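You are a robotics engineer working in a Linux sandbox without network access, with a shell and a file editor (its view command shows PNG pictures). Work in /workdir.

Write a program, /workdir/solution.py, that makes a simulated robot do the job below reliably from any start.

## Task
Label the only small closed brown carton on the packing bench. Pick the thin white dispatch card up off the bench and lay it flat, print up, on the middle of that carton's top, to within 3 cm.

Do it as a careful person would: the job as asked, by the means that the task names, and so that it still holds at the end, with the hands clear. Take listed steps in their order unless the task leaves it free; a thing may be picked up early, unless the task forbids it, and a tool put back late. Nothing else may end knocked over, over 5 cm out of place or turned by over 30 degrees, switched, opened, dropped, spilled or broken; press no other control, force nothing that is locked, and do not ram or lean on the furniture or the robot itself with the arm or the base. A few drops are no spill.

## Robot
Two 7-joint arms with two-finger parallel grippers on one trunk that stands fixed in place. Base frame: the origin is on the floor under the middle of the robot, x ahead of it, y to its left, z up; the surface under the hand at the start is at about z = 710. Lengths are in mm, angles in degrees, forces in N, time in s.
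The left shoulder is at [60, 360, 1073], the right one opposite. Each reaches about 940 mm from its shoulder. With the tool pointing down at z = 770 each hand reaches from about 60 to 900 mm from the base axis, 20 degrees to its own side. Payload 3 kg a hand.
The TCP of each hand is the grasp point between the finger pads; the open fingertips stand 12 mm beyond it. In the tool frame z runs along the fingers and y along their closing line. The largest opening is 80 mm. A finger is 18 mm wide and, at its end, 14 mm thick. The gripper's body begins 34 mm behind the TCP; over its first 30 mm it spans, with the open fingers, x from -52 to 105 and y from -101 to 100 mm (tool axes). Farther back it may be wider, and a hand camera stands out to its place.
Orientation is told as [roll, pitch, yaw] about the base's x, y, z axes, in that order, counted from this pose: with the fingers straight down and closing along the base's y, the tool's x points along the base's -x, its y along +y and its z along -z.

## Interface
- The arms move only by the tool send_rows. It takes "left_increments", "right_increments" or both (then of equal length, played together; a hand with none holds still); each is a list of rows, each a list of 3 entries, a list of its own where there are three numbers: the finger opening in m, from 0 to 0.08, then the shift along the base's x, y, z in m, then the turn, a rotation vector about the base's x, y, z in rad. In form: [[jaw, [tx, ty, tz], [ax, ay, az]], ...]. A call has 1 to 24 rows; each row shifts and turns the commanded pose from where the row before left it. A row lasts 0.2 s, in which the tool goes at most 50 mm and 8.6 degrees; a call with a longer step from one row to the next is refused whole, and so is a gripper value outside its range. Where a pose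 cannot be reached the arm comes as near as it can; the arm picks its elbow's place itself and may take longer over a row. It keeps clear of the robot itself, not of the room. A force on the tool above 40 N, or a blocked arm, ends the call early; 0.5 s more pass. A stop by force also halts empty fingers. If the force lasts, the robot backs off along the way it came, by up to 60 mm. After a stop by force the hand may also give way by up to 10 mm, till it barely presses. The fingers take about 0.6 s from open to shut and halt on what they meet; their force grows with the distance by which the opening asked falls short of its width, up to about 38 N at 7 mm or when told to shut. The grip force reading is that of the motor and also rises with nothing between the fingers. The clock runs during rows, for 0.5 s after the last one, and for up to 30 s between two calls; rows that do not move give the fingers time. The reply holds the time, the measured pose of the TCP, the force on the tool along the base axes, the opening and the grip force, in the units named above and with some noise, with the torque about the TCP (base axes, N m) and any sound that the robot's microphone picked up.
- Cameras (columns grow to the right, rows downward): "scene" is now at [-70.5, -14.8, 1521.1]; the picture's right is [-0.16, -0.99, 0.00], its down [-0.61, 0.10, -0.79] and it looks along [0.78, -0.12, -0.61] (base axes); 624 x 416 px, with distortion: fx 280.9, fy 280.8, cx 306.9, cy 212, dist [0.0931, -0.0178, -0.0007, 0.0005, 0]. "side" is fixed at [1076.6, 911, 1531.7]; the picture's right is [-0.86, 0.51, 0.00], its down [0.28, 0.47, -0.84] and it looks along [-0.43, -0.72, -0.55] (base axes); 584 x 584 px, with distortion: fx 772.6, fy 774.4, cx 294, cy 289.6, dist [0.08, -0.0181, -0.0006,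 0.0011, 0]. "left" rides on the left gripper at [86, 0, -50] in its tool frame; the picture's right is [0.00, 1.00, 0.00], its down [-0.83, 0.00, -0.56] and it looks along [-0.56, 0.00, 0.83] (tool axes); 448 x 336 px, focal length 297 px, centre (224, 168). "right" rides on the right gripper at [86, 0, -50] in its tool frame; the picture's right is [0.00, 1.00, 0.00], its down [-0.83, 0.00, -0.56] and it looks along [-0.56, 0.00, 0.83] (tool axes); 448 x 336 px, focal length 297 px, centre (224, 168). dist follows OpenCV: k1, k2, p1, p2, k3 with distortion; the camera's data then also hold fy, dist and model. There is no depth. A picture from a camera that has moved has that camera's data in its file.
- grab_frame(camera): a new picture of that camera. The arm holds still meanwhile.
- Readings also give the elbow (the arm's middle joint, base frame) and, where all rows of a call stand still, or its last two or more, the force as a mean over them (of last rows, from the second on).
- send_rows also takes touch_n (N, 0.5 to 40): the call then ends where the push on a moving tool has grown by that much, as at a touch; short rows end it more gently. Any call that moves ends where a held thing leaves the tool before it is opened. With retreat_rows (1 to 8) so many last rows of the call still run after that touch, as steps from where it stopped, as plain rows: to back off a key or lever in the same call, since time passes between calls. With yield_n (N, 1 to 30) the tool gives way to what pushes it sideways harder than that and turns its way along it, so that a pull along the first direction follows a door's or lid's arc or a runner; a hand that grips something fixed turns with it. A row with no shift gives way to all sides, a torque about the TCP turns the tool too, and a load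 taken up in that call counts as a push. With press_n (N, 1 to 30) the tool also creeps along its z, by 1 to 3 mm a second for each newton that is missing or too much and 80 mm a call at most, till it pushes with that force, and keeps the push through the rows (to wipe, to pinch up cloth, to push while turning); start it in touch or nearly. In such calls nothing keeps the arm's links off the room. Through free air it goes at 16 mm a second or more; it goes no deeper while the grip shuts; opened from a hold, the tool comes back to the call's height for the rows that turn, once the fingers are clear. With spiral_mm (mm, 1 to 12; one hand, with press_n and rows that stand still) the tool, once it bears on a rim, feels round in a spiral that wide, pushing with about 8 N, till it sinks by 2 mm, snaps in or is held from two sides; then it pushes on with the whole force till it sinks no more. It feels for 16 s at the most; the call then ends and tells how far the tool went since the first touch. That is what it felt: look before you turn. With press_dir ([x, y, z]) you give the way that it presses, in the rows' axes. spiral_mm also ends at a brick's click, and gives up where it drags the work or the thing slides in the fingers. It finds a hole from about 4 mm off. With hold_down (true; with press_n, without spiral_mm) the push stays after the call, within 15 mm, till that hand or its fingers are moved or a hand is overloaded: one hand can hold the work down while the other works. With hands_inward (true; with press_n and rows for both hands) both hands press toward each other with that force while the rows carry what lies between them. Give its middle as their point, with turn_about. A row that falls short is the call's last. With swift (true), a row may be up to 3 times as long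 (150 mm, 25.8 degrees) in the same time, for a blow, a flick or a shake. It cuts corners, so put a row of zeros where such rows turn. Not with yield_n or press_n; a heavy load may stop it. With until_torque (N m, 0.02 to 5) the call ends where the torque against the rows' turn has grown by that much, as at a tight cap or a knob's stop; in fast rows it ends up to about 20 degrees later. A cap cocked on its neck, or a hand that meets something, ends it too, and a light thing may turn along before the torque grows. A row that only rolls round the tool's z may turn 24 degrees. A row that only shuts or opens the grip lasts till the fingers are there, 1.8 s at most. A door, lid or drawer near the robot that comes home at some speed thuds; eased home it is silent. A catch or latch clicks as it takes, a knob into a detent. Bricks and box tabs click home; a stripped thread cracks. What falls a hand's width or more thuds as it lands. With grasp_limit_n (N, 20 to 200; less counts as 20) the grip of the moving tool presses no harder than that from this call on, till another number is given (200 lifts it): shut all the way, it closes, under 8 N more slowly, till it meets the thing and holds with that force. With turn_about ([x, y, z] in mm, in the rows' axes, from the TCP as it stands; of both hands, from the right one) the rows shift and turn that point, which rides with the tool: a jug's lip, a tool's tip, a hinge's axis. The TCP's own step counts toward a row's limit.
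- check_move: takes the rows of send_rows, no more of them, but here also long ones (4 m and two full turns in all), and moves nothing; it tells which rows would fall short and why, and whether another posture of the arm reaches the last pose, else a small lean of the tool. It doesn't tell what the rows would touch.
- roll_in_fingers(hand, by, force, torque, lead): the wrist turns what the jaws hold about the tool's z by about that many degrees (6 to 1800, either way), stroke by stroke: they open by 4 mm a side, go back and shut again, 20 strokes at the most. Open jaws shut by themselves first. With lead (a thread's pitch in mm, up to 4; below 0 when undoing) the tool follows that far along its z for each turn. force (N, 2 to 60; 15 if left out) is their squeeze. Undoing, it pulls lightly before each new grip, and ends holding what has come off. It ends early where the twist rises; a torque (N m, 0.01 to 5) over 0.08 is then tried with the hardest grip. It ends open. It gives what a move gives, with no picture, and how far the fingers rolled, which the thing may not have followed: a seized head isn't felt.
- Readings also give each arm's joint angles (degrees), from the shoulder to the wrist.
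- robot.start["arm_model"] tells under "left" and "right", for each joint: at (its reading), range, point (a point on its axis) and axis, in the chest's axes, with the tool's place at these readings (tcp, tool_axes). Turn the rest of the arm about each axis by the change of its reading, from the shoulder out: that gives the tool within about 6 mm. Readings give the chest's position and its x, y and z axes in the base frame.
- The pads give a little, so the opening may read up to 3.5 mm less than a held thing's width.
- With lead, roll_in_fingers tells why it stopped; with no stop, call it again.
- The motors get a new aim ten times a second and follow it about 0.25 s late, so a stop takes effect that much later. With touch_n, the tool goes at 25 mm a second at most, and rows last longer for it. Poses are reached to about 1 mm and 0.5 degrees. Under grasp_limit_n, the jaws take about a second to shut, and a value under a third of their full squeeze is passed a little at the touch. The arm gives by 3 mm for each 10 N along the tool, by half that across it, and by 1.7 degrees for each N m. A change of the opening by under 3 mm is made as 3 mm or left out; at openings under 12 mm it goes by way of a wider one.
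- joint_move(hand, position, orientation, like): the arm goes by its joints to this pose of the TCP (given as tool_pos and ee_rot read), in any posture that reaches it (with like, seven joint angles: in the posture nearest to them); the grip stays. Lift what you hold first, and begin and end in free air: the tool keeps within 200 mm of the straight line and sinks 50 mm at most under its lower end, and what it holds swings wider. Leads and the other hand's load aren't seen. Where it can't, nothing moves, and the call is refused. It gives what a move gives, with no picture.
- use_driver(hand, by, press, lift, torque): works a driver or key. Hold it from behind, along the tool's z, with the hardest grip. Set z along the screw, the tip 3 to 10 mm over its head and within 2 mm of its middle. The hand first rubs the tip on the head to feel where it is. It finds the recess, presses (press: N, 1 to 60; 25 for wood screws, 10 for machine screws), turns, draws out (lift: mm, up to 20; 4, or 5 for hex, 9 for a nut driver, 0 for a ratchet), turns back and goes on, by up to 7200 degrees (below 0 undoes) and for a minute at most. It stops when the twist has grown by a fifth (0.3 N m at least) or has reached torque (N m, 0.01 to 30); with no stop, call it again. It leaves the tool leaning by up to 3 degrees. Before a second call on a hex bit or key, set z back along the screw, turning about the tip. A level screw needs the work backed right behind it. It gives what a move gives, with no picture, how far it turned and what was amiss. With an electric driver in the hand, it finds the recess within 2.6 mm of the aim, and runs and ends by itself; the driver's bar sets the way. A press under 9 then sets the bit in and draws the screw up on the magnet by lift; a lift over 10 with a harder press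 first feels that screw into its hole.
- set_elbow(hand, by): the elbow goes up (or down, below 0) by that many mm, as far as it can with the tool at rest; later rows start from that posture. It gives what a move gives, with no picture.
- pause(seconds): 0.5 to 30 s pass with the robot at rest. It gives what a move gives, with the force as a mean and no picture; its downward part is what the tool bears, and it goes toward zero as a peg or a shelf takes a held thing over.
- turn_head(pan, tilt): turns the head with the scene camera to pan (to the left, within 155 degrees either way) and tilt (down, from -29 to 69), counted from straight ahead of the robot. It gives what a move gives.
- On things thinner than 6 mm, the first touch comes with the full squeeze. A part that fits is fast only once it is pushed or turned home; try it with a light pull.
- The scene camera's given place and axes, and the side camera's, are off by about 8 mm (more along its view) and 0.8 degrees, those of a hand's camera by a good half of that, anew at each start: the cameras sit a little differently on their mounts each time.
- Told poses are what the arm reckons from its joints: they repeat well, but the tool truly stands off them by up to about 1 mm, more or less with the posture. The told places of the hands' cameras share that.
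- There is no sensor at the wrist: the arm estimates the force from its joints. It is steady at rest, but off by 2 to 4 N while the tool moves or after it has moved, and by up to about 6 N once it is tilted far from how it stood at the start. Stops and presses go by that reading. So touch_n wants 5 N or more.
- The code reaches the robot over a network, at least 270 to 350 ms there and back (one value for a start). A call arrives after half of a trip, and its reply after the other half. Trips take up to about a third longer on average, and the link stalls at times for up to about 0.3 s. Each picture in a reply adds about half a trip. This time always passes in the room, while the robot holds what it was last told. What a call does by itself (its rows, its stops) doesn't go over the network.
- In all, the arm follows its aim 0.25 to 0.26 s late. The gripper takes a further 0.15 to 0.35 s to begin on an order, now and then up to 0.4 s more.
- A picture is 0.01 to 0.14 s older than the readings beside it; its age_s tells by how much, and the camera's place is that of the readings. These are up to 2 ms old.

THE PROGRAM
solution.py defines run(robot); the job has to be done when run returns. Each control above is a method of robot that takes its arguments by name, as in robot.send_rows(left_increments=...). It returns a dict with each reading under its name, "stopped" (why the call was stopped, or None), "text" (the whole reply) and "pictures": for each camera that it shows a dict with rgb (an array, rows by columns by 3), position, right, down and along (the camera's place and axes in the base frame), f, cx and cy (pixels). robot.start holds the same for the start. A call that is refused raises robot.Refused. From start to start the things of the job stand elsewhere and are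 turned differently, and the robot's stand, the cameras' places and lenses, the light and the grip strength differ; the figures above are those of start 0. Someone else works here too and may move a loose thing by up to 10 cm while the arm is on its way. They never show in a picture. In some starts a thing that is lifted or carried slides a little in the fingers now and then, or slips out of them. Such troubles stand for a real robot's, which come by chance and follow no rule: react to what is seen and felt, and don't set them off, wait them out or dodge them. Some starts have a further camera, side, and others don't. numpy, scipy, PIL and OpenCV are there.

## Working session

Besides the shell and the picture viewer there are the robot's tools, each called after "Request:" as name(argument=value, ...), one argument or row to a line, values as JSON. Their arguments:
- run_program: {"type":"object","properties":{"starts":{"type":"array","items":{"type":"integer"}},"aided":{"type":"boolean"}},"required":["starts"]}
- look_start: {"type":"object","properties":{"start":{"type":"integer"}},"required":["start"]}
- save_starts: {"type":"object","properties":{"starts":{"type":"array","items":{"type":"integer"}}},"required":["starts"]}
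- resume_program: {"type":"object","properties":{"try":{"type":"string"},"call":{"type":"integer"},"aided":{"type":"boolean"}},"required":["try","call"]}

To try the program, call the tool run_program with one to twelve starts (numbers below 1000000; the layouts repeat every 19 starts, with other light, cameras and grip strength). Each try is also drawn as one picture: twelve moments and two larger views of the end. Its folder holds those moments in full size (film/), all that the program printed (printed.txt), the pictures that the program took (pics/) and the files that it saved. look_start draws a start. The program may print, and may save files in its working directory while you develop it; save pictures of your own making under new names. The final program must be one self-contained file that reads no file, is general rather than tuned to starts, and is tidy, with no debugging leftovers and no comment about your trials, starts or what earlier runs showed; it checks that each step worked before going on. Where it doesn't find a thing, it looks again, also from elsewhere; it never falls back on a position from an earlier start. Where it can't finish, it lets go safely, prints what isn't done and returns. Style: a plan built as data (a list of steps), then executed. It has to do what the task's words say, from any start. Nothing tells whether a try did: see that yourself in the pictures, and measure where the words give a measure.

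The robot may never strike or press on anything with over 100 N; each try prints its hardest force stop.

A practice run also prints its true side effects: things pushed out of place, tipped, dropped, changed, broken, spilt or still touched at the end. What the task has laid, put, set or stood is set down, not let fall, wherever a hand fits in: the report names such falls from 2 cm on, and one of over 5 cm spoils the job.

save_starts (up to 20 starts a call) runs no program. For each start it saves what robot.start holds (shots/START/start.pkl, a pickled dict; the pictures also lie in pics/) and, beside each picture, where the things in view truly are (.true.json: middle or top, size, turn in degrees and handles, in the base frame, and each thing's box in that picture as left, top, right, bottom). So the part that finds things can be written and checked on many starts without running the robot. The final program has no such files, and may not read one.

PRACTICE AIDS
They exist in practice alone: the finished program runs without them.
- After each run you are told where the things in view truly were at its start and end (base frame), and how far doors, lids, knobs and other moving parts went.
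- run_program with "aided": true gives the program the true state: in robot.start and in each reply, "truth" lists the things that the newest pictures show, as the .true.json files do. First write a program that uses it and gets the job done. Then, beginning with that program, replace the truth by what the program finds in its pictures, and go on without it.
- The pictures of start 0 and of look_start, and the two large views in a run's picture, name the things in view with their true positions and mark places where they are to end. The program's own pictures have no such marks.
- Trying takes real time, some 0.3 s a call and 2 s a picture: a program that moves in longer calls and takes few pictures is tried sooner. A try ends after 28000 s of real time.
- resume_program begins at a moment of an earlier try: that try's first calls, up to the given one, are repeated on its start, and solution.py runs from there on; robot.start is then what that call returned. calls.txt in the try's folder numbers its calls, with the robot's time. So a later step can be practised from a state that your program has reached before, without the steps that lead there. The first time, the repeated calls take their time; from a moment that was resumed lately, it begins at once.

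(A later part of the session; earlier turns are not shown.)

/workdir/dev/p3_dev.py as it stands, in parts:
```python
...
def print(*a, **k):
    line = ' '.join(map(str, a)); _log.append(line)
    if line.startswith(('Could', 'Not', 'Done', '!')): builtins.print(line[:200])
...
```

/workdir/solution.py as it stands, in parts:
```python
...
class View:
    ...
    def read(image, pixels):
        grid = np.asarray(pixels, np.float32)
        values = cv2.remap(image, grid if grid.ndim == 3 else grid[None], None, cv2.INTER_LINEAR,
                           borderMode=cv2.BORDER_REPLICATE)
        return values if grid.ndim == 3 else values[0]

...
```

```bash
sed -n 520,1148p /workdir/solution.py
```

```text
    def pose(self):
        turned = Rotation.from_euler("xyz", self.reading("ee_rot"), degrees=True).as_matrix()
        return Pose(np.array(self.reading("tool_pos"), float), turned @ DOWN_AXES)

    @property
    def is_level(self):
        return abs(self.pose.axes[2, 1]) > 0.3

    def rows(self, path, speed=np.inf, spin=np.inf):
        rows, last = [], self.pose
        for pose in path:
            shift = pose.at - last.at
            twist = Rotation.from_matrix(pose.axes @ last.axes.T).as_rotvec()
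            count = int(max(np.linalg.norm(shift) / speed, np.degrees(np.linalg.norm(twist)) / spin)) + 1
            rows += [[self.jaw / 1000, (shift / count / 1000).tolist(), (twist / count).tolist()]] * count
            last = pose
        return rows

    def send(self, rows, **options):
        for first in range(0, len(rows), 24):
            self.reply = self.robot.send_rows(**{f"{self.side}_increments": rows[first:first + 24]}, **options)
            if self.reply["stopped"]:
                raise Setback(f"the {self.side} hand was stopped: {self.reply['stopped']}")

    def can_follow(self, path):
        reply = self.robot.check_move(**{f"{self.side}_increments": self.rows(path)})
        return "fall short" not in reply["text"]

    def follow(self, path, speed=45.0, spin=8.0, slack=12.0, **options):
        """Go through poses at so many mm and degrees a row, and make sure of the last."""
        self.send(self.rows(path, speed, spin), **options)
        miss = np.linalg.norm(self.pose.at - path[-1].at)
        if miss > slack:
            raise Setback(f"the {self.side} hand ended {miss:.0f} mm short of its aim")

    def stay(self, count, **options):
        self.send([[self.jaw / 1000, [0, 0, 0], [0, 0, 0]]] * count, **options)

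    def grip(self, opening):
        self.jaw = opening
        self.stay(3)

    def route(self, pose, height):
        """A path to a pose with fingers down that crosses the bench at a height or above it."""
        now = self.pose
        path = [lifted_to(now, max(now.at[2], height)), lifted_to(pose, max(pose.at[2], height)), pose]
        if Rotation.from_matrix(pose.axes @ now.axes.T).magnitude() > np.radians(120):
            middle = (path[0].at + path[1].at) / 2
            path.insert(1, Pose(middle, down_axes(outward(self.side, middle))))
        return path

    def change_posture(self, pose, like):
        angles = Rotation.from_matrix(pose.axes @ DOWN_AXES.T).as_euler("xyz", degrees=True)
        self.reply = self.robot.joint_move(hand=self.side, position=pose.at.tolist(),
                                           orientation=angles.tolist(), like=like)
        if self.reply["stopped"] or np.linalg.norm(self.pose.at - pose.at) > 15:
            raise Setback(f"the {self.side} arm did not reach its new posture")


# ---------------------------------------------------------------- planning the moves

Stroke = namedtuple("Stroke", "side start shift")


def press_pose(point, yaw, lean):
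    """The tool's pose with its fingertips just touching a point from above."""
    axes = down_axes(yaw, lean)
    low_rim = FINGERTIP * axes[:, 2] + np.sign(lean) * FINGER_WIDTH / 2 * axes[:, 0]
    return Pose(point - low_rim, axes)


def plan_stroke(card, shift, is_borne, obstacle=None):
    """A hand and its pose for pressing on the card and sliding it by a shift; or None.

    The fingers press only where is_borne says that something lies under the card.
    """
    spots = [spot for spot in place(card, lattice(CARD - 30, 3)) if is_borne(spot) and is_borne(spot + shift)]
    options = []
    for side in SHOULDERS:
        ahead = outward(side, card.at)
        for lean in (0.0, 20.0, 35.0):
            for yaw in ahead + np.arange(-90.0, 91.0, 15.0):
                for spot in spots:
                    # The fingers creep ahead over the card, so they start behind its middle.
                    lead = (spot - card.at) @ shift / np.linalg.norm(shift)
                    cost = (200 * (side == "left") + 3 * lean + 0.2 * abs(yaw - ahead)
                            + 0.3 * gap(spot, card.at) + 2 * abs(lead + 25))
                    options.append((cost, side, spot, yaw, lean))
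    for _, side, spot, yaw, lean in sorted(options, key=lambda option: option[0]):
        start = press_pose(spot, yaw, lean)
        if not all(in_reach(side, moved(start, way)) for way in (0, shift, 110 * UP)):
            continue
        if obstacle is None or all(
                clearance(place(moved(start, share * shift), np.c_[part, [-depth] * 4]), obstacle) > 14
                for part in BODY for depth in (PALM, 90) for share in np.linspace(0, 1, 5)):
            return Stroke(side, start, shift)
    return None


def grip_pose(card, yaw):
    """The level tool's pose on a line through the card's middle, with the card's edge in its jaws."""
    ahead = heading(yaw)
    to_rim = np.min(CARD / 2 / np.maximum(abs(ahead @ card.axes[:, :2]), 1e-6))
    return Pose(card.at - (to_rim - GRIP_DEPTH + FINGERTIP) * ahead, level_axes(yaw))


def approach_pose(tool):
    """The pose from which a level tool comes in; pitched down, its wrist clears the robot's stand."""
    ahead = tool.axes[:, 2]
    return Pose(tool.at - 42 * ahead + 5 * UP, turn(np.cross(UP, ahead), 22) @ tool.axes)


def inside(edge, points):
    """How far points lie over the bench, counted from its front edge."""
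    return (points - edge.at) @ edge.inward


def tip_room(tool, edge):
    """How far the fingertips stay in front of the bench's edge."""
    tips = place(tool, [[side * FINGER_WIDTH / 2, 0, FINGERTIP] for side in (-1, 1)])
    return float(-inside(edge, tips).max())


def lay_path(held, carton, yaw):
    """The tool's poses for laying a held card on the carton, and for getting out from under it.

    The card goes down far edge first. The lower finger then tilts into a ramp and backs away.
    """
    face_up = 1 if held.axes[1, 2] > 0 else -1
    level = Pose(np.zeros(3), level_axes(yaw) @ np.diag([face_up, face_up, 1]))
    card = chain(level, held)
    ahead = heading(yaw_of(card) + 90 * round(wrap(yaw - yaw_of(card), 360) / 90))
    hinge = np.cross(UP, ahead)
    tips = place(level, [0, 0, FINGERTIP]) - card.at
    far = (outline(card, CARD) - card.at) @ ahead
    height = max((far.max() - tips @ ahead) * np.sin(np.radians(LAY_TILT)) + 2.5, 23.0)

    def tool(tilt, back, above, opening):
        axes = turn(hinge, tilt) @ level.axes
        pad = lifted_to(moved(carton, tips - back * ahead), carton.at[2] + above).at
        return Pose(pad - axes @ [0, -face_up * opening / 2, FINGERTIP], axes)

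    low = FINGER_THICKNESS * np.cos(np.radians(RAMP_TILT)) + 6
    depth = far.max() + tips @ ahead
    path = [tool(LAY_TILT, 0, height, 0), tool(LAY_TILT, 0, height, 12), tool(RAMP_TILT, depth / 3, low, 36),
            tool(RAMP_TILT, depth + 8, low, 36), tool(RAMP_TILT + 10, depth + 35, low, 36)]
    # The palm must stay off the carton's side.
    palm = place(path[0], [[x, -face_up * (height + 5), -PALM - back] for x, back in
                           ((-52, 0), (52, 0), (52, 100), (-52, 100))])
    setback = max(0.0, 6 - clearance(palm, outline(carton, CARTON)))
    return [moved(pose, -setback * heading(yaw)) for pose in path], setback


def lay_options(held, carton):
    """Costs and headings for laying the card, the best first; square to the carton is best."""
    ahead = outward("left", carton.at)
    options = []
    for yaw in ahead + np.arange(*LAY_SWING, 1.5):
        path, setback = lay_path(held, carton, yaw)
        if all(in_reach("left", pose) for pose in path):
            skew = wrap(yaw_of(chain(path[0], held)) - yaw_of(carton), 180)
            crosswise = abs(skew) > 45
            options.append((abs(wrap(skew, 90)) + 8 * crosswise + setback + 0.1 * abs(yaw - ahead - 25), yaw))
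    return sorted(options)


def grip_yaws(card, edge, carton):
    """Headings for taking the card at the bench's edge, the best first."""
    options = []
    for slant in np.arange(-20.0, 26.0, 5.0):
        yaw = bearing(edge.inward) + slant
        tool = grip_pose(card, yaw)
        lays = lay_options(chain(inverse(tool), card), carton)
        options.append(((lays[0][0] if lays else 99) + 0.3 * abs(slant), yaw))
    return [yaw for _, yaw in sorted(options)]


def can_grip(tool):
    """Whether the left arm, with its elbow turned in, reaches a level pose."""
    return in_reach("left", tool, 30) and bearing(tool.axes[:, 2]) > outward("left", tool.at) + 18


def plan_slide(card, edge, carton, yaw):
    """The next stroke on the card's way to a place where it overhangs the edge; or None."""
    tool = grip_pose(card, yaw)
    out = (tip_room(tool, edge) - TIP_ROOM) * edge.inward
    along = np.cross(UP, edge.inward)
    if inside(edge, card.at + out) < BALANCE:
        return None
    obstacle = outline(carton, CARTON)
    room = min(10.0, clearance(outline(card, CARD), obstacle) - 2)
    for sideways in sorted(np.arange(-700.0, 701.0, 20.0), key=abs):
        whole = out + sideways * along
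        if not can_grip(moved(tool, whole)) or clearance(outline(moved(card, whole), CARD), obstacle) < 60:
            continue
        for corner in (whole / 2, sideways * along, out):
            legs = [whole] if np.allclose(corner, whole / 2) else [corner, whole - corner]
            legs = [leg for leg in legs if np.linalg.norm(leg) > 3]
            strokes, at = [], card
            for leg in legs:
                count = int(np.linalg.norm(leg) / STROKE) + 1
                for _ in range(count):
                    free = all(clearance(outline(moved(at, share * leg / count), CARD), obstacle) > room
                               for share in np.linspace(0, 1, 6))
                    strokes.append(free and all(strokes) and plan_stroke(
                        at, leg / count, lambda spot: inside(edge, spot) > FINGER_WIDTH / 2, obstacle))
                    at = moved(at, leg / count)
            if strokes and all(strokes):
                return strokes[0]
    return None


# ---------------------------------------------------------------- the job

class Job:
    """What is known of the bench, and the steps that work on it."""

    def __init__(self, robot):
        self.robot = robot
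        self.hands = {side: Hand(robot, side) for side in SHOULDERS}
        self.left, self.right = self.hands["left"], self.hands["right"]
        self.mount = None       # correction of the right camera
        self.edge = None
        self.carton = None      # pose of its top
        self.card = None        # pose in which it was last seen
        self.card_on = None     # "bench", "hand" or "carton"
        self.print_up = True
        self.taken_at = None    # the left tool's pose when it took the card
        self.held = None        # the card's pose in the left tool's axes, z out of the print
        self.lay_yaw = None     # the left hand's heading for laying the card
        self.lookout = None     # the right tool's pose for watching that, and its view of the bare carton

    @property
    def offset(self):
        return gap(self.card.at, self.carton.at)

    # -- looking

    def snap(self, camera):
        picture = self.robot.grab_frame(camera=camera)["pictures"][camera]
        return View(picture, camera in self.hands, self.mount if camera == "right" else None)

    def look_at(self, target, swing=40.0, distance=380.0, elevation=52.0):
        """A view of a target by the right camera, from as near to the wished place as it gets.

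        The swing is how far the line of sight is turned to the left from the arm's direction.
        """
        ahead = outward("right", target)
        lowest = OVER_LEFT_HAND if self.left.is_level else TRAVEL_HEIGHT
        options = [(abs(yaw) + 0.1 * more + 1.2 * abs(lower), viewpoint(
            target, ahead + swing + yaw, distance + more, elevation - lower))
            for yaw in range(-80, 81, 10) for more in range(0, 401, 40) for lower in (-8, 0, 6, 12, 18)]
        poses = [pose for _, pose in sorted(options, key=lambda option: option[0])
                 if pose.at[2] > lowest and pose.at[0] > 300 and in_reach("right", pose, 25)]
        self.right.jaw = 80.0
        for pose in poses[:60:4]:
            path = self.right.route(pose, lowest)
            if self.right.can_follow(path):
                self.right.follow(path)
                return self.snap("right")
        raise Setback("the right hand found no place to look from")

    def look_past_left_hand(self, target, yaw, extra=0.0):
        """A view of a target from the side of the level left hand, whose heading is given."""
        return self.look_at(target, yaw + 80 - extra - outward("right", target), 420.0, 50.0)

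    def overviews(self):
        """Views of the whole bench, from one place after another."""
        for pan, tilt in ((0, 42), (15, 50)):
            self.robot.turn_head(pan=pan, tilt=tilt)
            yield self.snap("scene")
        for x, y, swing in ((700, -250, 0), (720, 50, 20), (720, 320, 0), (800, 100, 60)):
            yield self.look_at(place(BENCH, [x, y]), swing, 560.0)
        yield self.snap("left")

    def track(self, name, finder, known):
        """Find a thing in a close view: where it was last seen, else wherever overviews show it."""
        guesses = (finder(view, WORK_AREA) for view in self.overviews())
        for guess in filter(None, itertools.chain([known], guesses)):
            for swing in (40, -10):
                view = self.look_at(guess.at, swing)
                found = finder(view, around(guess.at, 130))
                if found is not None and gap(found.at, guess.at) > 50:
                    view = self.look_at(found.at, swing)
                    found = finder(view, around(found.at, 40))
                if found is not None:
                    return found, view
        raise Setback(f"the {name} was not found")

    def see_carton(self):
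        self.carton, _ = self.track("small carton", find_carton, self.carton)

    def see_card_on_bench(self):
        known = self.card and lifted_to(self.card, BENCH_HEIGHT)
        self.card, view = self.track("card", find_card, known)
        self.card_on, self.print_up = "bench", shows_print(view, self.card)

    def card_is_in_hand(self, view):
        """Whether a view shows the card in the left hand; notes how it sits there."""
        plane = chain(self.left.pose, self.held)
        # The hand may hide the whole of the card's near edge.
        card = find_card(view, around((0, 0), 45), plane, support=0.5)
        if card is not None:
            half_turns = round(yaw_of(chain(inverse(plane), card)) / 180)
            self.card = shifted(card, 0, 0, 180 * half_turns)
            self.held = chain(inverse(self.left.pose), self.card)
        return card is not None

    def card_is_still_held(self):
        target, yaw = chain(self.left.pose, self.held).at, bearing(self.left.pose.axes[:, 2])
        return any(self.card_is_in_hand(self.look_past_left_hand(target, yaw, extra)) for extra in (0, 25, -25))
< truncated lines 312-313 >
...(self):
        """Whether the card is seen lying flat on the carton, and the carton where it was."""
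        pose, bare = self.lookout
        self.right.jaw = 80.0
        self.right.follow(self.right.route(pose, TRAVEL_HEIGHT))
        view = self.snap("right")
        card = find_card(view, around(self.carton.at, 75), lifted_to(BENCH, self.carton.at[2]))
        if card is None:
            return False
        self.card, self.card_on, self.print_up = card, "carton", shows_print(view, card)
        view.hide(outline(card, CARD + 8))
        if changed_area(bare, view, self.carton) > CHANGE:
            raise Setback("the carton has moved under the card")
        return True

    def card_is_under(self, hand):
        """Whether a hand that hovers just over the card sees no wood where the card should lie."""
        view = self.snap(hand.side)
        view.hide(place(hand.pose, [[x, y, z] for z, wide in ((FINGERTIP + 2, 30), (-PALM, 48))
                                    for x in (-13, 13) for y in (-wide, wide)]))
        return view.mean(view.warm, place(self.card, lattice(CARD - 14, 16))) < 0.1

    def hide_left_hand(self, view):
        """Leave the left hand and the card that it holds out of a view."""
        tool = self.left.pose
        view.hide(outline(chain(tool, self.held), CARD + 8))
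        for wide, high, ends in ((12, 28, (FINGERTIP, -PALM)), (45, 104, (-PALM, -TOOL_LENGTH))):
            view.hide(place(tool, [[x, y, z] for x in (-wide, wide) for y in (-high, high) for z in ends]))

    # -- moving

    def park(self, hand):
        """Put a hand aside, fingers down."""
        sideways = np.sign(SHOULDERS[hand.side][1])
        rest = Pose(place(BENCH, [420, 520 * sideways, 320]), down_axes(0))
        if hand.is_level:
            self.park(self.right)
            hand.follow([lifted_to(hand.pose, max(hand.pose.at[2], TRAVEL_HEIGHT + 40))], speed=25, slack=60)
            hand.change_posture(rest, DOWN_POSTURE)
        elif np.linalg.norm(hand.pose.at - rest.at) > 10:
            routes = [hand.route(rest, max(hand.pose.at[2], TRAVEL_HEIGHT) + more) for more in (0, 80, 160)]
            hand.follow(next(filter(hand.can_follow, routes), routes[0]))

    def hold_ready(self):
        """Bring the left hand back over the place where it took the card."""
        ready = lifted_to(moved(self.taken_at, 30 * self.edge.inward), TRAVEL_HEIGHT)
        self.left.follow([lifted_to(self.left.pose, TRAVEL_HEIGHT), ready], speed=20, spin=4)

    def slide(self, stroke):
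        """Press the fingertips on the card and draw it along, unless it has been moved meanwhile."""
        hand = self.hands[stroke.side]
        if hand is self.left:
            self.park(self.right)
        hand.jaw = 24.0
        path = hand.route(moved(stroke.start, 110 * UP), TRAVEL_HEIGHT)
        if not in_reach(hand.side, path[-2]):
            del path[-2]
        hand.follow(path)
        hand.follow([moved(stroke.start, 15 * UP)], speed=25)
        press = dict(press_n=PRESS, press_dir=[0, 0, -1])
        try:
            if not self.card_is_under(hand):
                return
            hand.follow([moved(stroke.start, 2 * UP)], speed=4)
            for _ in range(3):
                hand.stay(5, **press)
                if hand.reading("contact_force")[2] > PRESS / 2:
                    break
            else:
                raise Setback("the fingertips felt no card under them")
            way = stroke.shift * (1 + LOST_MOTION / np.linalg.norm(stroke.shift))
            hand.send(hand.rows([moved(hand.pose, way)], speed=4), **press)
            self.card = moved(self.card, stroke.shift)
        finally:
            hand.send(hand.rows([moved(hand.pose, 20 * UP)], speed=7))
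            hand.follow([moved(hand.pose, 100 * UP)])
            if hand is self.left:
                self.park(hand)

    def back_off_edge(self):
        """Draw the open left hand away from the bench's edge."""
        self.left.grip(50.0)
        self.left.follow([approach_pose(self.taken_at)], speed=5, spin=3)

    # -- the steps

    def clear_view(self):
        for hand in self.hands.values():
            hand.jaw = 80.0
            self.park(hand)

    def gauge_camera(self):
        """Correct the right camera's place and aim by views of the card from several sides."""
        self.see_card_on_bench()
        wishes = ((85, 340, 56), (15, 520, 44), (-50, 300, 58), (60, 420, 50), (-25, 380, 52))
        views = (self.look_at(self.card.at, *wish) for wish in wishes)
        finds = ((view, find_card(view, around(self.card.at, 60))) for view in views)
        sightings = list(itertools.islice(((view, card) for view, card in finds if card is not None), 3))
        if len(sightings) < 3:
            raise Setback("the card is not where it was just seen")
        mount, error = fit_mount(sightings)
        if error > 1.0 or np.linalg.norm(mount[:3]) > MOUNT_SHIFT or np.linalg.norm(mount[3:]) > MOUNT_TURN:
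            raise Setback("the views of the card do not agree")
        self.mount = mount

    def measure_edge(self):
        """Find the bench's front edge, at last from above it, where its front face is hidden."""
        for rough in filter(None, map(find_edge, self.overviews())):
            for y in (-150, -50):
                target = place(BENCH, [rough.at[0] + 45, y])
                view = self.look_at(target, 90 - outward("right", target), 400.0)
                edge = find_edge(view)
                if edge is not None and inside(edge, view.at) > -15:
                    self.edge = edge
                    return
                rough = edge or rough
        raise Setback("the bench's front edge was not found")

    def take_stock(self):
        """Find the carton, and the card: in the hand, on the carton or on the bench."""
        if self.card_on == "hand":
            self.hold_ready()
            if self.card_is_still_held():
                return
        self.card_on = None
        self.park(self.left)
        if self.lookout is None or not self.card_is_on_carton():
            self.see_carton()
            self.see_card_on_bench()

    def ready_yaws(self):
        """The headings with which the left hand can take the card where it lies, the best first."""
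        if clearance(outline(self.card, CARD), outline(self.carton, CARTON)) < 40:
            return []
        tools = {yaw: grip_pose(self.card, yaw) for yaw in grip_yaws(self.card, self.edge, self.carton)}
        return [yaw for yaw, tool in tools.items() if can_grip(tool) and tip_room(tool, self.edge) > TIP_ROOM - 6]

    def slide_to_edge(self):
        """Slide the card, stroke by stroke, till the left hand can take its overhanging edge."""
        for _ in range(12):
            ready = self.ready_yaws()
            for yaw in grip_yaws(self.card, self.edge, self.carton):
                if yaw in ready:
                    return
                stroke = plan_slide(self.card, self.edge, self.carton, yaw)
                if stroke is not None:
                    break
            else:
                break
            self.slide(stroke)
            self.see_card_on_bench()
        if not self.ready_yaws():
            raise Setback("the card could not be brought to the bench's edge")

    def take_card(self):
        """Come in level under and over the overhanging edge, shut the jaws and lift."""
        yaws = self.ready_yaws()
        self.look_past_left_hand(self.card.at, yaws[0])
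        self.left.grip(50.0)
        self.left.change_posture(moved(approach_pose(grip_pose(self.card, yaws[0])), 255 * UP), LEVEL_POSTURE)
        for yaw in yaws:
            tool = moved(grip_pose(self.card, yaw), UP)
            before = approach_pose(tool)
            if self.left.can_follow([moved(before, 200 * UP), before, tool]):
                break
        else:
            raise Setback("the left hand cannot reach the card's edge")
        self.left.follow([moved(before, 200 * UP), moved(before, 50 * UP)], speed=35)
        self.left.follow([before], speed=12)
        card = find_card(self.snap("right"), around(self.card.at, 40))
        if card is None or gap(card.at, self.card.at) > 6:
            raise Setback("the card has moved from the bench's edge")
        self.taken_at = tool
        try:
            self.left.follow([tool], speed=5, spin=3, touch_n=12)
            self.left.follow([tool])
        except Setback:
            self.back_off_edge()
            raise
        self.left.grip(0.0)
        face = Pose(0.5 * UP, turn([0, 1, 0], 0 if self.print_up else 180))
        self.card_on, self.held = "hand", chain(inverse(self.left.pose), chain(self.card, face))
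        over_bench = moved(tool, 45 * UP + 30 * self.edge.inward)
        self.left.follow([moved(tool, 35 * UP), over_bench, moved(over_bench, 70 * UP)], speed=12)
        self.hold_ready()
        if not self.card_is_still_held():
            raise Setback("the card did not come up with the hand")

    def turn_card_over(self):
        """Roll the hand by half a turn about its fingers."""
        paths = [[shifted(self.left.pose, 0, 0, way * roll) for roll in (60, 120, 180)] for way in (-1, 1)]
        path = next(filter(self.left.can_follow, paths), None)
        if path is None:
            raise Setback("the left hand cannot roll that far")
        self.left.follow(path, spin=6)
        self.taken_at, self.print_up = shifted(self.taken_at, 0, 0, 180), True
        if not self.card_is_still_held():
            raise Setback("the card is not seen in the hand")

    def carry_card(self):
        """Make sure of the carton's place and bring the card over it."""
        for second_look in (False, True):
            for _, self.lay_yaw in lay_options(self.held, self.carton)[:30:2]:
                path = lay_path(self.held, self.carton, self.lay_yaw)[0]
                above = lifted_to(path[0], TRAVEL_HEIGHT)
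                if self.left.can_follow([above] + path):
                    break
            else:
                raise Setback("the left hand cannot reach the carton's top")
            view = self.look_past_left_hand(self.carton.at + 30 * UP, self.lay_yaw)
            self.hide_left_hand(view)
            fit = fit_carton(view, self.carton)
            if second_look or gap(fit.at, self.carton.at) < 8 and carton_support(view, fit) > 0.6:
                break
            self.see_carton()
        self.lookout = (self.right.pose, view)
        self.left.follow([above], speed=20, spin=4)
        self.watch_card_over_carton()

    def watch_card_over_carton(self):
        view = self.snap("right")
        if not self.card_is_in_hand(view):
            raise Setback("the card is not seen in the hand")
        self.hide_left_hand(view)
        if changed_area(self.lookout[1], view, self.carton) > CHANGE:
            raise Setback("the carton has moved")

    def lay_card(self):
        """Lower the card to the carton, open the jaws and get out from under its near edge."""
        def aim():
            return lay_path(self.held, self.carton, self.lay_yaw)[0]

        for _ in range(3):
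            near = moved(aim()[0], 12 * UP)
            self.left.follow([lifted_to(near, max(self.left.pose.at[2], near.at[2])), near], speed=12)
            self.watch_card_over_carton()
            if gap(aim()[0].at, near.at) < 5:
                break
        down, opened, ramp, *away = aim()
        self.left.follow([down], speed=3, touch_n=8)
        self.card_on = None
        for share in np.linspace(0, 1, 5):
            self.left.jaw = 12 + 24 * share
            self.left.follow([between(opened, ramp, share)], speed=2.5, spin=2)
        self.left.follow(away, speed=4, spin=2)
        self.park(self.left)
        if not self.card_is_on_carton():
            raise Setback("the card is not seen lying on the carton")

    def centre_card(self):
        """Slide a card that has landed well off the middle towards it."""
        def is_borne(spot):
            return (abs(place(inverse(self.carton), spot)[:2]) < CARTON / 2 - FINGER_WIDTH).all()

        stroke = plan_stroke(self.card, self.carton.at - self.card.at, is_borne)
        if stroke is not None:
            self.slide(stroke)
            if not self.card_is_on_carton():
                raise Setback("the card is not seen lying on the carton")

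    def check_result(self):
        if not self.print_up:
            raise Setback("the card lies print down")
        if self.offset > TOLERANCE - 3:
            raise Setback(f"the card lies {self.offset:.0f} mm from the middle")

    def let_go(self):
        """Lay a card that is still held back where it was taken, and put both hands aside."""
        if self.card_on == "hand":
            self.hold_ready()
            self.left.follow([lifted_to(self.taken_at, TRAVEL_HEIGHT), moved(self.taken_at, 15 * UP)], speed=15)
            self.left.follow([moved(self.taken_at, UP)], speed=4)
            self.card_on = "bench"
            self.back_off_edge()
        self.park(self.left)
        self.park(self.right)


Step = namedtuple("Step", "aim action needed")

PLAN = [
    Step("clear the view", Job.clear_view, lambda job: job.mount is None),
    Step("gauge the camera", Job.gauge_camera, lambda job: job.mount is None),
    Step("find the bench's front edge", Job.measure_edge, lambda job: job.edge is None),
    Step("find the carton and the card", Job.take_stock, lambda job: True),
    Step("slide the card over the bench's edge", Job.slide_to_edge, lambda job: job.card_on == "bench"),
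    Step("take the card by its faces", Job.take_card, lambda job: job.card_on == "bench"),
    Step("turn the card print up", Job.turn_card_over, lambda job: job.card_on == "hand" and not job.print_up),
    Step("carry the card to the carton", Job.carry_card, lambda job: job.card_on == "hand"),
    Step("lay the card down", Job.lay_card, lambda job: job.card_on == "hand"),
    Step("centre the card", Job.centre_card, lambda job: job.offset > WELL_CENTRED),
    Step("check the result", Job.check_result, lambda job: True),
]


def attempt(job, plan):
    """Do the steps that are needed, in order. Gives those that are left after a setback."""
    for number, step in enumerate(plan):
        try:
            if step.needed(job):
                step.action(job)
        except (Setback, job.robot.Refused) as trouble:
            print(f"Could not {step.aim}: {trouble}.")
            return plan[number:]
    return []


def run(robot):
    job = Job(robot)
    for _ in range(ATTEMPTS):
        left_over = attempt(job, PLAN)
        if not left_over:
            print(f"Done: the card lies print up on the carton, {job.offset:.0f} mm from its middle.")
            break
    else:
        print("Not done: " + "; ".join(step.aim for step in left_over) + ".")
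    attempt(job, [Step("let go and put the hands aside", Job.let_go, lambda job: True)])
```

```bash
cd /workdir; awk '{ if (length($0)>115) print FILENAME": "FNR": "length($0) }' solution.py; grep -n -i -E "truth|open\(|pickle|imwrite|save|debug|trial" solution.py; python -m pyflakes solution.py 2>&1 | head; python - <<'E'
import ast,re
src=open('/workdir/solution.py').read()
t=ast.parse(src)
names=set()
for n in ast.walk(t):
    if isinstance(n,(ast.FunctionDef,ast.ClassDef)): names.add(n.name)
for n in t.body:
    if isinstance(n,ast.Assign):
        for x in ast.walk(n.targets[0]):
            if isinstance(x,ast.Name): names.add(x.id)
for n in sorted(names):
    c=len(re.findall(r'\b'+n+r'\b',src))
    if c<2: print('unused',n)
E
```

```text
python3.13: No module named pyflakes
```

Request:
run_program(
  starts=[400,401,402,403,404,405,406,407,408,409],
)

```text
start 400: the program ran to its end; ended at 161 s after 95 calls; force stops 0; side effects: none; picture: runs/031_start400/film.png
truly, at the start (base frame, mm): dispatch card middle [732.0, -295.0, 710.0], turned -90.0 degrees; small carton middle [685.0, 76.0, 755.0], turned -52.0 degrees; packing carton front flap middle [870.0, 365.0, 870.0], turned to 6.0 degrees (shut -90.0, open 60.0); packing carton right flap middle [930.0, 280.0, 866.0], turned to 5.0 degrees (shut -90.0, open 60.0)
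truly, at the end (base frame, mm): dispatch card middle [688.0, 79.0, 801.0], turned -52.0 degrees; small carton middle [685.0, 76.0, 755.0], turned -52.0 degrees
truly, parts that move: packing carton front flap turns from -90 (shut) to 60 (open) degrees: 6 at the start, 6 to 6 on the way, 6 at the end; packing carton right flap turns from -90 (shut) to 60 (open) degrees: 5 at the start, 5 to 5 on the way, 5 at the end; sheet end turns from -120 (shut) to 120 (open) degrees: 0 at the start, 0 to 0 on the way, 0 at the end
Done: the card lies print up on the carton, 5 mm from its middle.

start 401: the program ran to its end; ended at 174 s after 104 calls; force stops 0; side effects: none; picture: runs/031_start401/film.png
truly, at the start (base frame, mm): dispatch card middle [724.0, -344.0, 710.0], turned -90.0 degrees; small carton middle [750.0, 36.0, 755.0], turned -11.0 degrees
truly, at the end (base frame, mm): dispatch card middle [756.0, 33.0, 801.0], turned -100.0 degrees; small carton middle [750.0, 36.0, 755.0], turned -11.0 degrees
truly, parts that move: packing carton right flap turns from -90 (shut) to 60 (open) degrees: 5 at the start, 5 to 5 on the way, 5 at the end; packing carton front flap turns from -90 (shut) to 60 (open) degrees: 6 at the start, 6 to 6 on the way, 6 at the end
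Done: the card lies print up on the carton, 6 mm from its middle.

start 402: the program ran to its end; ended at 186 s after 104 calls; force stops 0; side effects: none; picture: runs/031_start402/film.png
truly, at the start (base frame, mm): dispatch card middle [706.0, -275.0, 710.0], turned -90.0 degrees; small carton middle [581.0, 304.0, 755.0], turned -136.0 degrees; packing carton front flap middle [870.0, 365.0, 870.0], turned to 6.0 degrees (shut -90.0, open 60.0)
truly, at the end (base frame, mm): dispatch card middle [579.0, 302.0, 801.0], turned -46.0 degrees; small carton middle [581.0, 304.0, 755.0], turned -136.0 degrees
truly, parts that move: packing carton front flap turns from -90 (shut) to 60 (open) degrees: 6 at the start, 6 to 6 on the way, 6 at the end; packing carton right flap turns from -90 (shut) to 60 (open) degrees: 5 at the start, 5 to 5 on the way, 5 at the end; sheet end turns from -120 (shut) to 120 (open) degrees: 0 at the start, 0 to 0 on the way, 0 at the end; packing carton left flap turns from -90 (shut) to 60 (open) degrees: 7 at the start, 7 to 7 on the way, 7 at the end; packing carton back flap turns from -90 (shut) to 60 (open) degrees: 4 at the start, 4 to 4 on the way, 4 at the end
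Done: the card lies print up on the carton, 1 mm from its middle.

start 403: the program ran to its end; ended at 134 s after 82 calls; force stops 0; side effects: none; picture: runs/031_start403/film.png
truly, at the start (base frame, mm): dispatch card middle [582.0, 82.0, 710.0], turned -90.0 degrees; small carton middle [802.0, 150.0, 755.0], turned -26.0 degrees
truly, at the end (base frame, mm): dispatch card middle [798.0, 150.0, 801.0], turned -112.0 degrees; small carton middle [802.0, 150.0, 755.0], turned -26.0 degrees
truly, parts that move: packing carton right flap turns from -90 (shut) to 60 (open) degrees: 5 at the start, 5 to 5 on the way, 5 at the end; packing carton front flap turns from -90 (shut) to 60 (open) degrees: 6 at the start, 6 to 6 on the way, 6 at the end; packing carton back flap turns from -90 (shut) to 60 (open) degrees: 4 at the start, 4 to 4 on the way, 4 at the end; packing carton left flap turns from -90 (shut) to 60 (open) degrees: 7 at the start, 7 to 7 on the way, 7 at the end
Done: the card lies print up on the carton, 5 mm from its middle.

start 404: the program ran to its end; ended at 163 s after 94 calls; force stops 0; side effects: none; picture: runs/031_start404/film.png
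truly, at the start (base frame, mm): dispatch card middle [690.0, -177.0, 710.0], turned -90.0 degrees; small carton middle [623.0, 358.0, 755.0], turned 163.0 degrees; packing carton front flap middle [870.0, 365.0, 870.0], turned to 6.0 degrees (shut -90.0, open 60.0); packing carton right flap middle [930.0, 280.0, 866.0], turned to 5.0 degrees (shut -90.0, open 60.0); packing carton left flap middle [930.0, 450.0, 866.0], turned to 7.0 degrees (shut -90.0, open 60.0); packing carton back flap middle [989.0, 365.0, 870.0], turned to 4.0 degrees (shut -90.0, open 60.0); packing carton middle [930.0, 365.0, 773.0], turned -90.0 degrees
truly, at the end (base frame, mm): dispatch card middle [622.0, 354.0, 801.0], turned -18.0 degrees; small carton middle [623.0, 358.0, 755.0], turned 163.0 degrees
truly, parts that move: packing carton front flap turns from -90 (shut) to 60 (open) degrees: 6 at the start, 6 to 6 on the way, 6 at the end; packing carton right flap turns from -90 (shut) to 60 (open) degrees: 5 at the start, 5 to 5 on the way, 5 at the end; packing carton left flap turns from -90 (shut) to 60 (open) degrees: 7 at the start, 7 to 7 on the way, 7 at the end; packing carton back flap turns from -90 (shut) to 60 (open) degrees: 4 at the start, 4 to 4 on the way, 4 at the end; parcel scale tare button slides from 0 (shut) to 2 (open) mm: -0 at the start, -0 to -0 on the way, -0 at the end
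Done: the card lies print up on the carton, 3 mm from its middle.

start 405: the program ran to its end; ended at 169 s after 104 calls; force stops 0; side effects: none; picture: runs/031_start405/film.png
truly, at the start (base frame, mm): dispatch card middle [763.0, -286.0, 710.0], turned -90.0 degrees; small carton middle [786.0, 55.0, 755.0], turned -159.0 degrees; packing carton front flap middle [920.0, 415.0, 870.0], turned to 6.0 degrees (shut -90.0, open 60.0); packing carton right flap middle [980.0, 331.0, 866.0], turned to 5.0 degrees (shut -90.0, open 60.0)
truly, at the end (base frame, mm): dispatch card middle [786.0, 55.0, 801.0], turned -69.0 degrees; small carton middle [786.0, 55.0, 755.0], turned -159.0 degrees
truly, parts that move: packing carton front flap turns from -90 (shut) to 60 (open) degrees: 6 at the start, 6 to 6 on the way, 6 at the end; packing carton right flap turns from -90 (shut) to 60 (open) degrees: 5 at the start, 5 to 5 on the way, 5 at the end; sheet end turns from -120 (shut) to 120 (open) degrees: 0 at the start, 0 to 0 on the way, 0 at the end
Done: the card lies print up on the carton, 1 mm from its middle.

start 406: the program ran to its end; ended at 161 s after 95 calls; force stops 0; side effects: none; picture: runs/031_start406/film.png
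truly, at the start (base frame, mm): dispatch card middle [743.0, -4.0, 710.0], turned -90.0 degrees; small carton middle [757.0, 217.0, 755.0], turned -148.0 degrees; packing carton front flap middle [870.0, 365.0, 870.0], turned to 6.0 degrees (shut -90.0, open 60.0)
truly, at the end (base frame, mm): dispatch card middle [755.0, 216.0, 801.0], turned -59.0 degrees; small carton middle [757.0, 217.0, 755.0], turned -148.0 degrees
truly, parts that move: packing carton front flap turns from -90 (shut) to 60 (open) degrees: 6 at the start, 6 to 6 on the way, 6 at the end; packing carton right flap turns from -90 (shut) to 60 (open) degrees: 5 at the start, 5 to 5 on the way, 5 at the end; packing carton back flap turns from -90 (shut) to 60 (open) degrees: 4 at the start, 4 to 4 on the way, 4 at the end; packing carton left flap turns from -90 (shut) to 60 (open) degrees: 7 at the start, 7 to 7 on the way, 7 at the end
Done: the card lies print up on the carton, 2 mm from its middle.

start 407: the program ran to its end; ended at 164 s after 95 calls; force stops 0; side effects: none; picture: runs/031_start407/film.png
truly, at the start (base frame, mm): dispatch card middle [785.0, -233.0, 710.0], turned -90.0 degrees; small carton middle [846.0, 11.0, 755.0], turned -83.0 degrees; packing carton right flap middle [930.0, 280.0, 866.0], turned to 5.0 degrees (shut -90.0, open 60.0); packing carton front flap middle [870.0, 365.0, 870.0], turned to 6.0 degrees (shut -90.0, open 60.0); packing carton back flap middle [989.0, 365.0, 870.0], turned to 4.0 degrees (shut -90.0, open 60.0); packing carton middle [930.0, 365.0, 773.0], turned -90.0 degrees
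truly, at the end (base frame, mm): dispatch card middle [845.0, 8.0, 801.0], turned -80.0 degrees; small carton middle [846.0, 11.0, 755.0], turned -83.0 degrees
truly, parts that move: packing carton right flap turns from -90 (shut) to 60 (open) degrees: 5 at the start, 5 to 5 on the way, 5 at the end; packing carton front flap turns from -90 (shut) to 60 (open) degrees: 6 at the start, 6 to 6 on the way, 6 at the end; packing carton back flap turns from -90 (shut) to 60 (open) degrees: 4 at the start, 4 to 4 on the way, 4 at the end; sheet end turns from -120 (shut) to 120 (open) degrees: 0 at the start, 0 to 0 on the way, 0 at the end; sheet end turns from -120 (shut) to 120 (open) degrees: 0 at the start, 0 to 0 on the way, 0 at the end; sheet end turns from -120 (shut) to 120 (open) degrees: -0 at the start, -0 to -0 on the way, -0 at the end; sheet end turns from -120 (shut) to 120 (open) degrees: 0 at the start, 0 to 0 on the way, 0 at the end
Done: the card lies print up on the carton, 1 mm from its middle.

start 408: the program ran to its end; ended at 154 s after 93 calls; force stops 0; side effects: none; picture: runs/031_start408/film.png
truly, at the start (base frame, mm): dispatch card middle [733.0, -325.0, 710.0], turned -90.0 degrees; small carton middle [889.0, 22.0, 755.0], turned -82.0 degrees; packing carton front flap middle [920.0, 365.0, 870.0], turned to 6.0 degrees (shut -90.0, open 60.0); packing carton right flap middle [980.0, 281.0, 866.0], turned to 5.0 degrees (shut -90.0, open 60.0)
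truly, at the end (base frame, mm): dispatch card middle [892.0, 22.0, 801.0], turned -82.0 degrees; small carton middle [889.0, 22.0, 755.0], turned -82.0 degrees
truly, parts that move: packing carton front flap turns from -90 (shut) to 60 (open) degrees: 6 at the start, 6 to 6 on the way, 6 at the end; packing carton right flap turns from -90 (shut) to 60 (open) degrees: 5 at the start, 5 to 5 on the way, 5 at the end; packing carton back flap turns from -90 (shut) to 60 (open) degrees: 4 at the start, 4 to 4 on the way, 4 at the end
Done: the card lies print up on the carton, 5 mm from its middle.

start 409: the program ran to its end; ended at 135 s after 83 calls; force stops 0; side effects: none; picture: runs/031_start409/film.png
truly, at the start (base frame, mm): dispatch card middle [743.0, -256.0, 710.0], turned -90.0 degrees; small carton middle [867.0, 194.0, 755.0], turned 115.0 degrees
truly, at the end (base frame, mm): dispatch card middle [868.0, 196.0, 801.0], turned -65.0 degrees; small carton middle [867.0, 194.0, 755.0], turned 115.0 degrees
truly, parts that move: packing carton right flap turns from -90 (shut) to 60 (open) degrees: 5 at the start, 5 to 5 on the way, 5 at the end; packing carton front flap turns from -90 (shut) to 60 (open) degrees: 6 at the start, 6 to 6 on the way, 6 at the end; packing carton back flap turns from -90 (shut) to 60 (open) degrees: 4 at the start, 4 to 4 on the way, 4 at the end; packing carton left flap turns from -90 (shut) to 60 (open) degrees: 7 at the start, 7 to 7 on the way, 7 at the end
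Done: the card lies print up on the carton, 2 mm from its middle.
```

Request:
run_program(
  starts=[410,411,412,413,414,415,416,417,418],
)

```text
start 410: the program ran to its end; ended at 172 s after 98 calls; force stops 0; side effects: none; picture: runs/032_start410/film.png
truly, at the start (base frame, mm): dispatch card middle [828.0, -358.0, 710.0], turned -90.0 degrees; small carton middle [768.0, 254.0, 755.0], turned -23.0 degrees; packing carton front flap middle [920.0, 315.0, 870.0], turned to 6.0 degrees (shut -90.0, open 60.0); packing carton right flap middle [980.0, 230.0, 866.0], turned to 5.0 degrees (shut -90.0, open 60.0); packing carton back flap middle [1039.0, 315.0, 870.0], turned to 4.0 degrees (shut -90.0, open 60.0); packing carton middle [980.0, 315.0, 773.0], turned -90.0 degrees
truly, at the end (base frame, mm): dispatch card middle [768.0, 252.0, 801.0], turned -24.0 degrees; small carton middle [768.0, 254.0, 755.0], turned -23.0 degrees
truly, parts that move: packing carton front flap turns from -90 (shut) to 60 (open) degrees: 6 at the start, 6 to 6 on the way, 6 at the end; packing carton right flap turns from -90 (shut) to 60 (open) degrees: 5 at the start, 5 to 5 on the way, 5 at the end; packing carton back flap turns from -90 (shut) to 60 (open) degrees: 4 at the start, 4 to 4 on the way, 4 at the end; packing carton left flap turns from -90 (shut) to 60 (open) degrees: 7 at the start, 7 to 7 on the way, 7 at the end; sheet end turns from -120 (shut) to 120 (open) degrees: 0 at the start, 0 to 0 on the way, 0 at the end; sheet end turns from -120 (shut) to 120 (open) degrees: 0 at the start, 0 to 0 on the way, 0 at the end; sheet end turns from -120 (shut) to 120 (open) degrees: 0 at the start, 0 to 0 on the way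, 0 at the end; sheet end turns from -120 (shut) to 120 (open) degrees: 0 at the start, 0 to 0 on the way, 0 at the end
Done: the card lies print up on the carton, 1 mm from its middle.

start 411: the program ran to its end; ended at 172 s after 106 calls; force stops 0; side effects: none; picture: runs/032_start411/film.png
truly, at the start (base frame, mm): dispatch card middle [746.0, -261.0, 710.0], turned -90.0 degrees; small carton middle [801.0, 51.0, 755.0], turned 111.0 degrees
truly, at the end (base frame, mm): dispatch card middle [801.0, 53.0, 801.0], turned -70.0 degrees; small carton middle [801.0, 51.0, 755.0], turned 111.0 degrees
truly, parts that move: sheet end turns from -120 (shut) to 120 (open) degrees: 0 at the start, 0 to 0 on the way, 0 at the end; sheet end turns from -120 (shut) to 120 (open) degrees: 0 at the start, 0 to 0 on the way, 0 at the end; sheet end turns from -120 (shut) to 120 (open) degrees: 0 at the start, 0 to 0 on the way, 0 at the end; sheet end turns from -120 (shut) to 120 (open) degrees: -0 at the start, -0 to -0 on the way, -0 at the end; sheet end turns from -120 (shut) to 120 (open) degrees: 0 at the start, 0 to 0 on the way, 0 at the end; packing carton right flap turns from -90 (shut) to 60 (open) degrees: 5 at the start, 5 to 5 on the way, 5 at the end; packing carton front flap turns from -90 (shut) to 60 (open) degrees: 6 at the start, 6 to 6 on the way, 6 at the end
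Done: the card lies print up on the carton, 2 mm from its middle.

start 412: the program ran to its end; ended at 135 s after 82 calls; force stops 0; side effects: none; picture: runs/032_start412/film.png
truly, at the start (base frame, mm): dispatch card middle [610.0, -193.0, 710.0], turned -90.0 degrees; small carton middle [735.0, 78.0, 755.0], turned -160.0 degrees
truly, at the end (base frame, mm): dispatch card middle [733.0, 78.0, 801.0], turned -70.0 degrees; small carton middle [735.0, 78.0, 755.0], turned -160.0 degrees
truly, parts that move: packing carton right flap turns from -90 (shut) to 60 (open) degrees: 5 at the start, 5 to 5 on the way, 5 at the end; packing carton front flap turns from -90 (shut) to 60 (open) degrees: 6 at the start, 6 to 6 on the way, 6 at the end
Done: the card lies print up on the carton, 1 mm from its middle.

start 413: the program ran to its end; ended at 166 s after 95 calls; force stops 0; side effects: none; picture: runs/032_start413/film.png
truly, at the start (base frame, mm): dispatch card middle [832.0, -200.0, 710.0], turned -90.0 degrees; small carton middle [878.0, 136.0, 755.0], turned -153.0 degrees; packing carton front flap middle [920.0, 365.0, 870.0], turned to 6.0 degrees (shut -90.0, open 60.0)
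truly, at the end (base frame, mm): dispatch card middle [880.0, 138.0, 801.0], turned -64.0 degrees; small carton middle [878.0, 136.0, 755.0], turned -153.0 degrees
truly, parts that move: packing carton front flap turns from -90 (shut) to 60 (open) degrees: 6 at the start, 6 to 6 on the way, 6 at the end; packing carton right flap turns from -90 (shut) to 60 (open) degrees: 5 at the start, 5 to 5 on the way, 5 at the end; sheet end turns from -120 (shut) to 120 (open) degrees: 0 at the start, 0 to 0 on the way, 0 at the end; sheet end turns from -120 (shut) to 120 (open) degrees: -0 at the start, -0 to -0 on the way, -0 at the end; sheet end turns from -120 (shut) to 120 (open) degrees: 0 at the start, 0 to 0 on the way, 0 at the end; packing carton back flap turns from -90 (shut) to 60 (open) degrees: 4 at the start, 4 to 4 on the way, 4 at the end; packing carton left flap turns from -90 (shut) to 60 (open) degrees: 7 at the start, 7 to 7 on the way, 7 at the end
Done: the card lies print up on the carton, 3 mm from its middle.

start 414: the program ran to its end; ended at 159 s after 93 calls; force stops 0; side effects: none; picture: runs/032_start414/film.png
truly, at the start (base frame, mm): dispatch card middle [679.0, -94.0, 710.0], turned -90.0 degrees; small carton middle [645.0, 304.0, 755.0], turned -135.0 degrees; packing carton front flap middle [870.0, 315.0, 870.0], turned to 6.0 degrees (shut -90.0, open 60.0)
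truly, at the end (base frame, mm): dispatch card middle [645.0, 302.0, 801.0], turned -46.0 degrees; small carton middle [645.0, 304.0, 755.0], turned -135.0 degrees
truly, parts that move: packing carton front flap turns from -90 (shut) to 60 (open) degrees: 6 at the start, 6 to 6 on the way, 6 at the end; packing carton right flap turns from -90 (shut) to 60 (open) degrees: 5 at the start, 5 to 5 on the way, 5 at the end; packing carton back flap turns from -90 (shut) to 60 (open) degrees: 4 at the start, 4 to 4 on the way, 4 at the end; packing carton left flap turns from -90 (shut) to 60 (open) degrees: 7 at the start, 7 to 7 on the way, 7 at the end; parcel scale tare button slides from 0 (shut) to 2 (open) mm: -0 at the start, -0 to -0 on the way, -0 at the end
Done: the card lies print up on the carton, 1 mm from its middle.

start 415: the program ran to its end; ended at 164 s after 93 calls; force stops 0; side effects: none; picture: runs/032_start415/film.png
truly, at the start (base frame, mm): dispatch card middle [600.0, -303.0, 710.0], turned -90.0 degrees; small carton middle [692.0, 92.0, 755.0], turned -30.0 degrees; packing carton front flap middle [920.0, 365.0, 870.0], turned to 6.0 degrees (shut -90.0, open 60.0); packing carton right flap middle [980.0, 281.0, 866.0], turned to 5.0 degrees (shut -90.0, open 60.0)
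truly, at the end (base frame, mm): dispatch card middle [692.0, 93.0, 801.0], turned -119.0 degrees; small carton middle [692.0, 92.0, 755.0], turned -30.0 degrees
truly, parts that move: packing carton front flap turns from -90 (shut) to 60 (open) degrees: 6 at the start, 6 to 6 on the way, 6 at the end; packing carton right flap turns from -90 (shut) to 60 (open) degrees: 5 at the start, 5 to 5 on the way, 5 at the end
Done: the card lies print up on the carton, 3 mm from its middle.

start 416: the program ran to its end; ended at 275 s after 202 calls; force stops 0; side effects: none; picture: runs/032_start416/film.png
truly, at the start (base frame, mm): dispatch card middle [700.0, -363.0, 710.0], turned -90.0 degrees; small carton middle [811.0, 26.0, 755.0], turned 78.0 degrees
truly, at the end (base frame, mm): dispatch card middle [700.0, -363.0, 710.0], turned -90.0 degrees; small carton middle [811.0, 26.0, 755.0], turned 78.0 degrees
truly, parts that move: packing carton right flap turns from -90 (shut) to 60 (open) degrees: 5 at the start, 5 to 5 on the way, 5 at the end; packing carton front flap turns from -90 (shut) to 60 (open) degrees: 6 at the start, 6 to 6 on the way, 6 at the end; packing carton back flap turns from -90 (shut) to 60 (open) degrees: 4 at the start, 4 to 4 on the way, 4 at the end
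Could not find the carton and the card: the small carton was not found.
Could not find the carton and the card: the small carton was not found.
Could not find the carton and the card: the small carton was not found.
Could not find the carton and the card: the small carton was not found.
Could not find the carton and the card: the small carton was not found.
Could not find the carton and the card: the small carton was not found.
Not done: find the carton and the card; slide the card over the bench's edge; take the card by its faces; turn the card print up; carry the card to the carton; lay the card down; centre the card; check the result.

start 417: the program ran to its end; ended at 138 s after 82 calls; force stops 0; side effects: none; picture: runs/032_start417/film.png
truly, at the start (base frame, mm): dispatch card middle [638.0, -175.0, 710.0], turned -90.0 degrees; small carton middle [597.0, 120.0, 755.0], turned 174.0 degrees
truly, at the end (base frame, mm): dispatch card middle [595.0, 121.0, 801.0], turned -94.0 degrees; small carton middle [597.0, 120.0, 755.0], turned 174.0 degrees
truly, parts that move: packing carton front flap turns from -90 (shut) to 60 (open) degrees: 6 at the start, 6 to 6 on the way, 6 at the end
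Done: the card lies print up on the carton, 3 mm from its middle.

start 418: the program ran to its end; ended at 192 s after 107 calls; force stops 0; side effects: none; picture: runs/032_start418/film.png
truly, at the start (base frame, mm): dispatch card middle [700.0, -362.0, 710.0], turned -90.0 degrees; small carton middle [646.0, 277.0, 755.0], turned -119.0 degrees
truly, at the end (base frame, mm): dispatch card middle [647.0, 276.0, 801.0], turned -29.0 degrees; small carton middle [646.0, 277.0, 755.0], turned -119.0 degrees
truly, parts that move: packing carton front flap turns from -90 (shut) to 60 (open) degrees: 6 at the start, 6 to 6 on the way, 6 at the end; packing carton right flap turns from -90 (shut) to 60 (open) degrees: 5 at the start, 5 to 5 on the way, 5 at the end; sheet end turns from -120 (shut) to 120 (open) degrees: 0 at the start, 0 to 0 on the way, 0 at the end; packing carton left flap turns from -90 (shut) to 60 (open) degrees: 7 at the start, 7 to 7 on the way, 7 at the end; packing carton back flap turns from -90 (shut) to 60 (open) degrees: 4 at the start, 4 to 4 on the way, 4 at the end
Done: the card lies print up on the carton, 1 mm from its middle.
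```

```bash
cd /workdir/dev; cat last.py; python last.py 031; cp /tmp/m.png /tmp/m31.png
```

```text
import sys,glob,cv2,numpy as np
tiles=[]
for d in sorted(glob.glob(f'/workdir/runs/{sys.argv[1]}_start*'),key=lambda s:int(s.split('start')[1])):
    im=cv2.imread(sorted(glob.glob(d+'/pics/*right.png'))[-1])
    im=cv2.resize(im[50:270,110:340],None,fx=1.5,fy=1.5,interpolation=cv2.INTER_CUBIC)[::-1,::-1].copy()
    cv2.putText(im,d.split('start')[1],(5,22),0,0.8,(0,0,255),2); tiles.append(im)
while len(tiles)%4: tiles.append(tiles[0]*0)
cv2.imwrite('/tmp/m.png',np.vstack([np.hstack(tiles[i:i+4]) for i in range(0,len(tiles),4)]))
```

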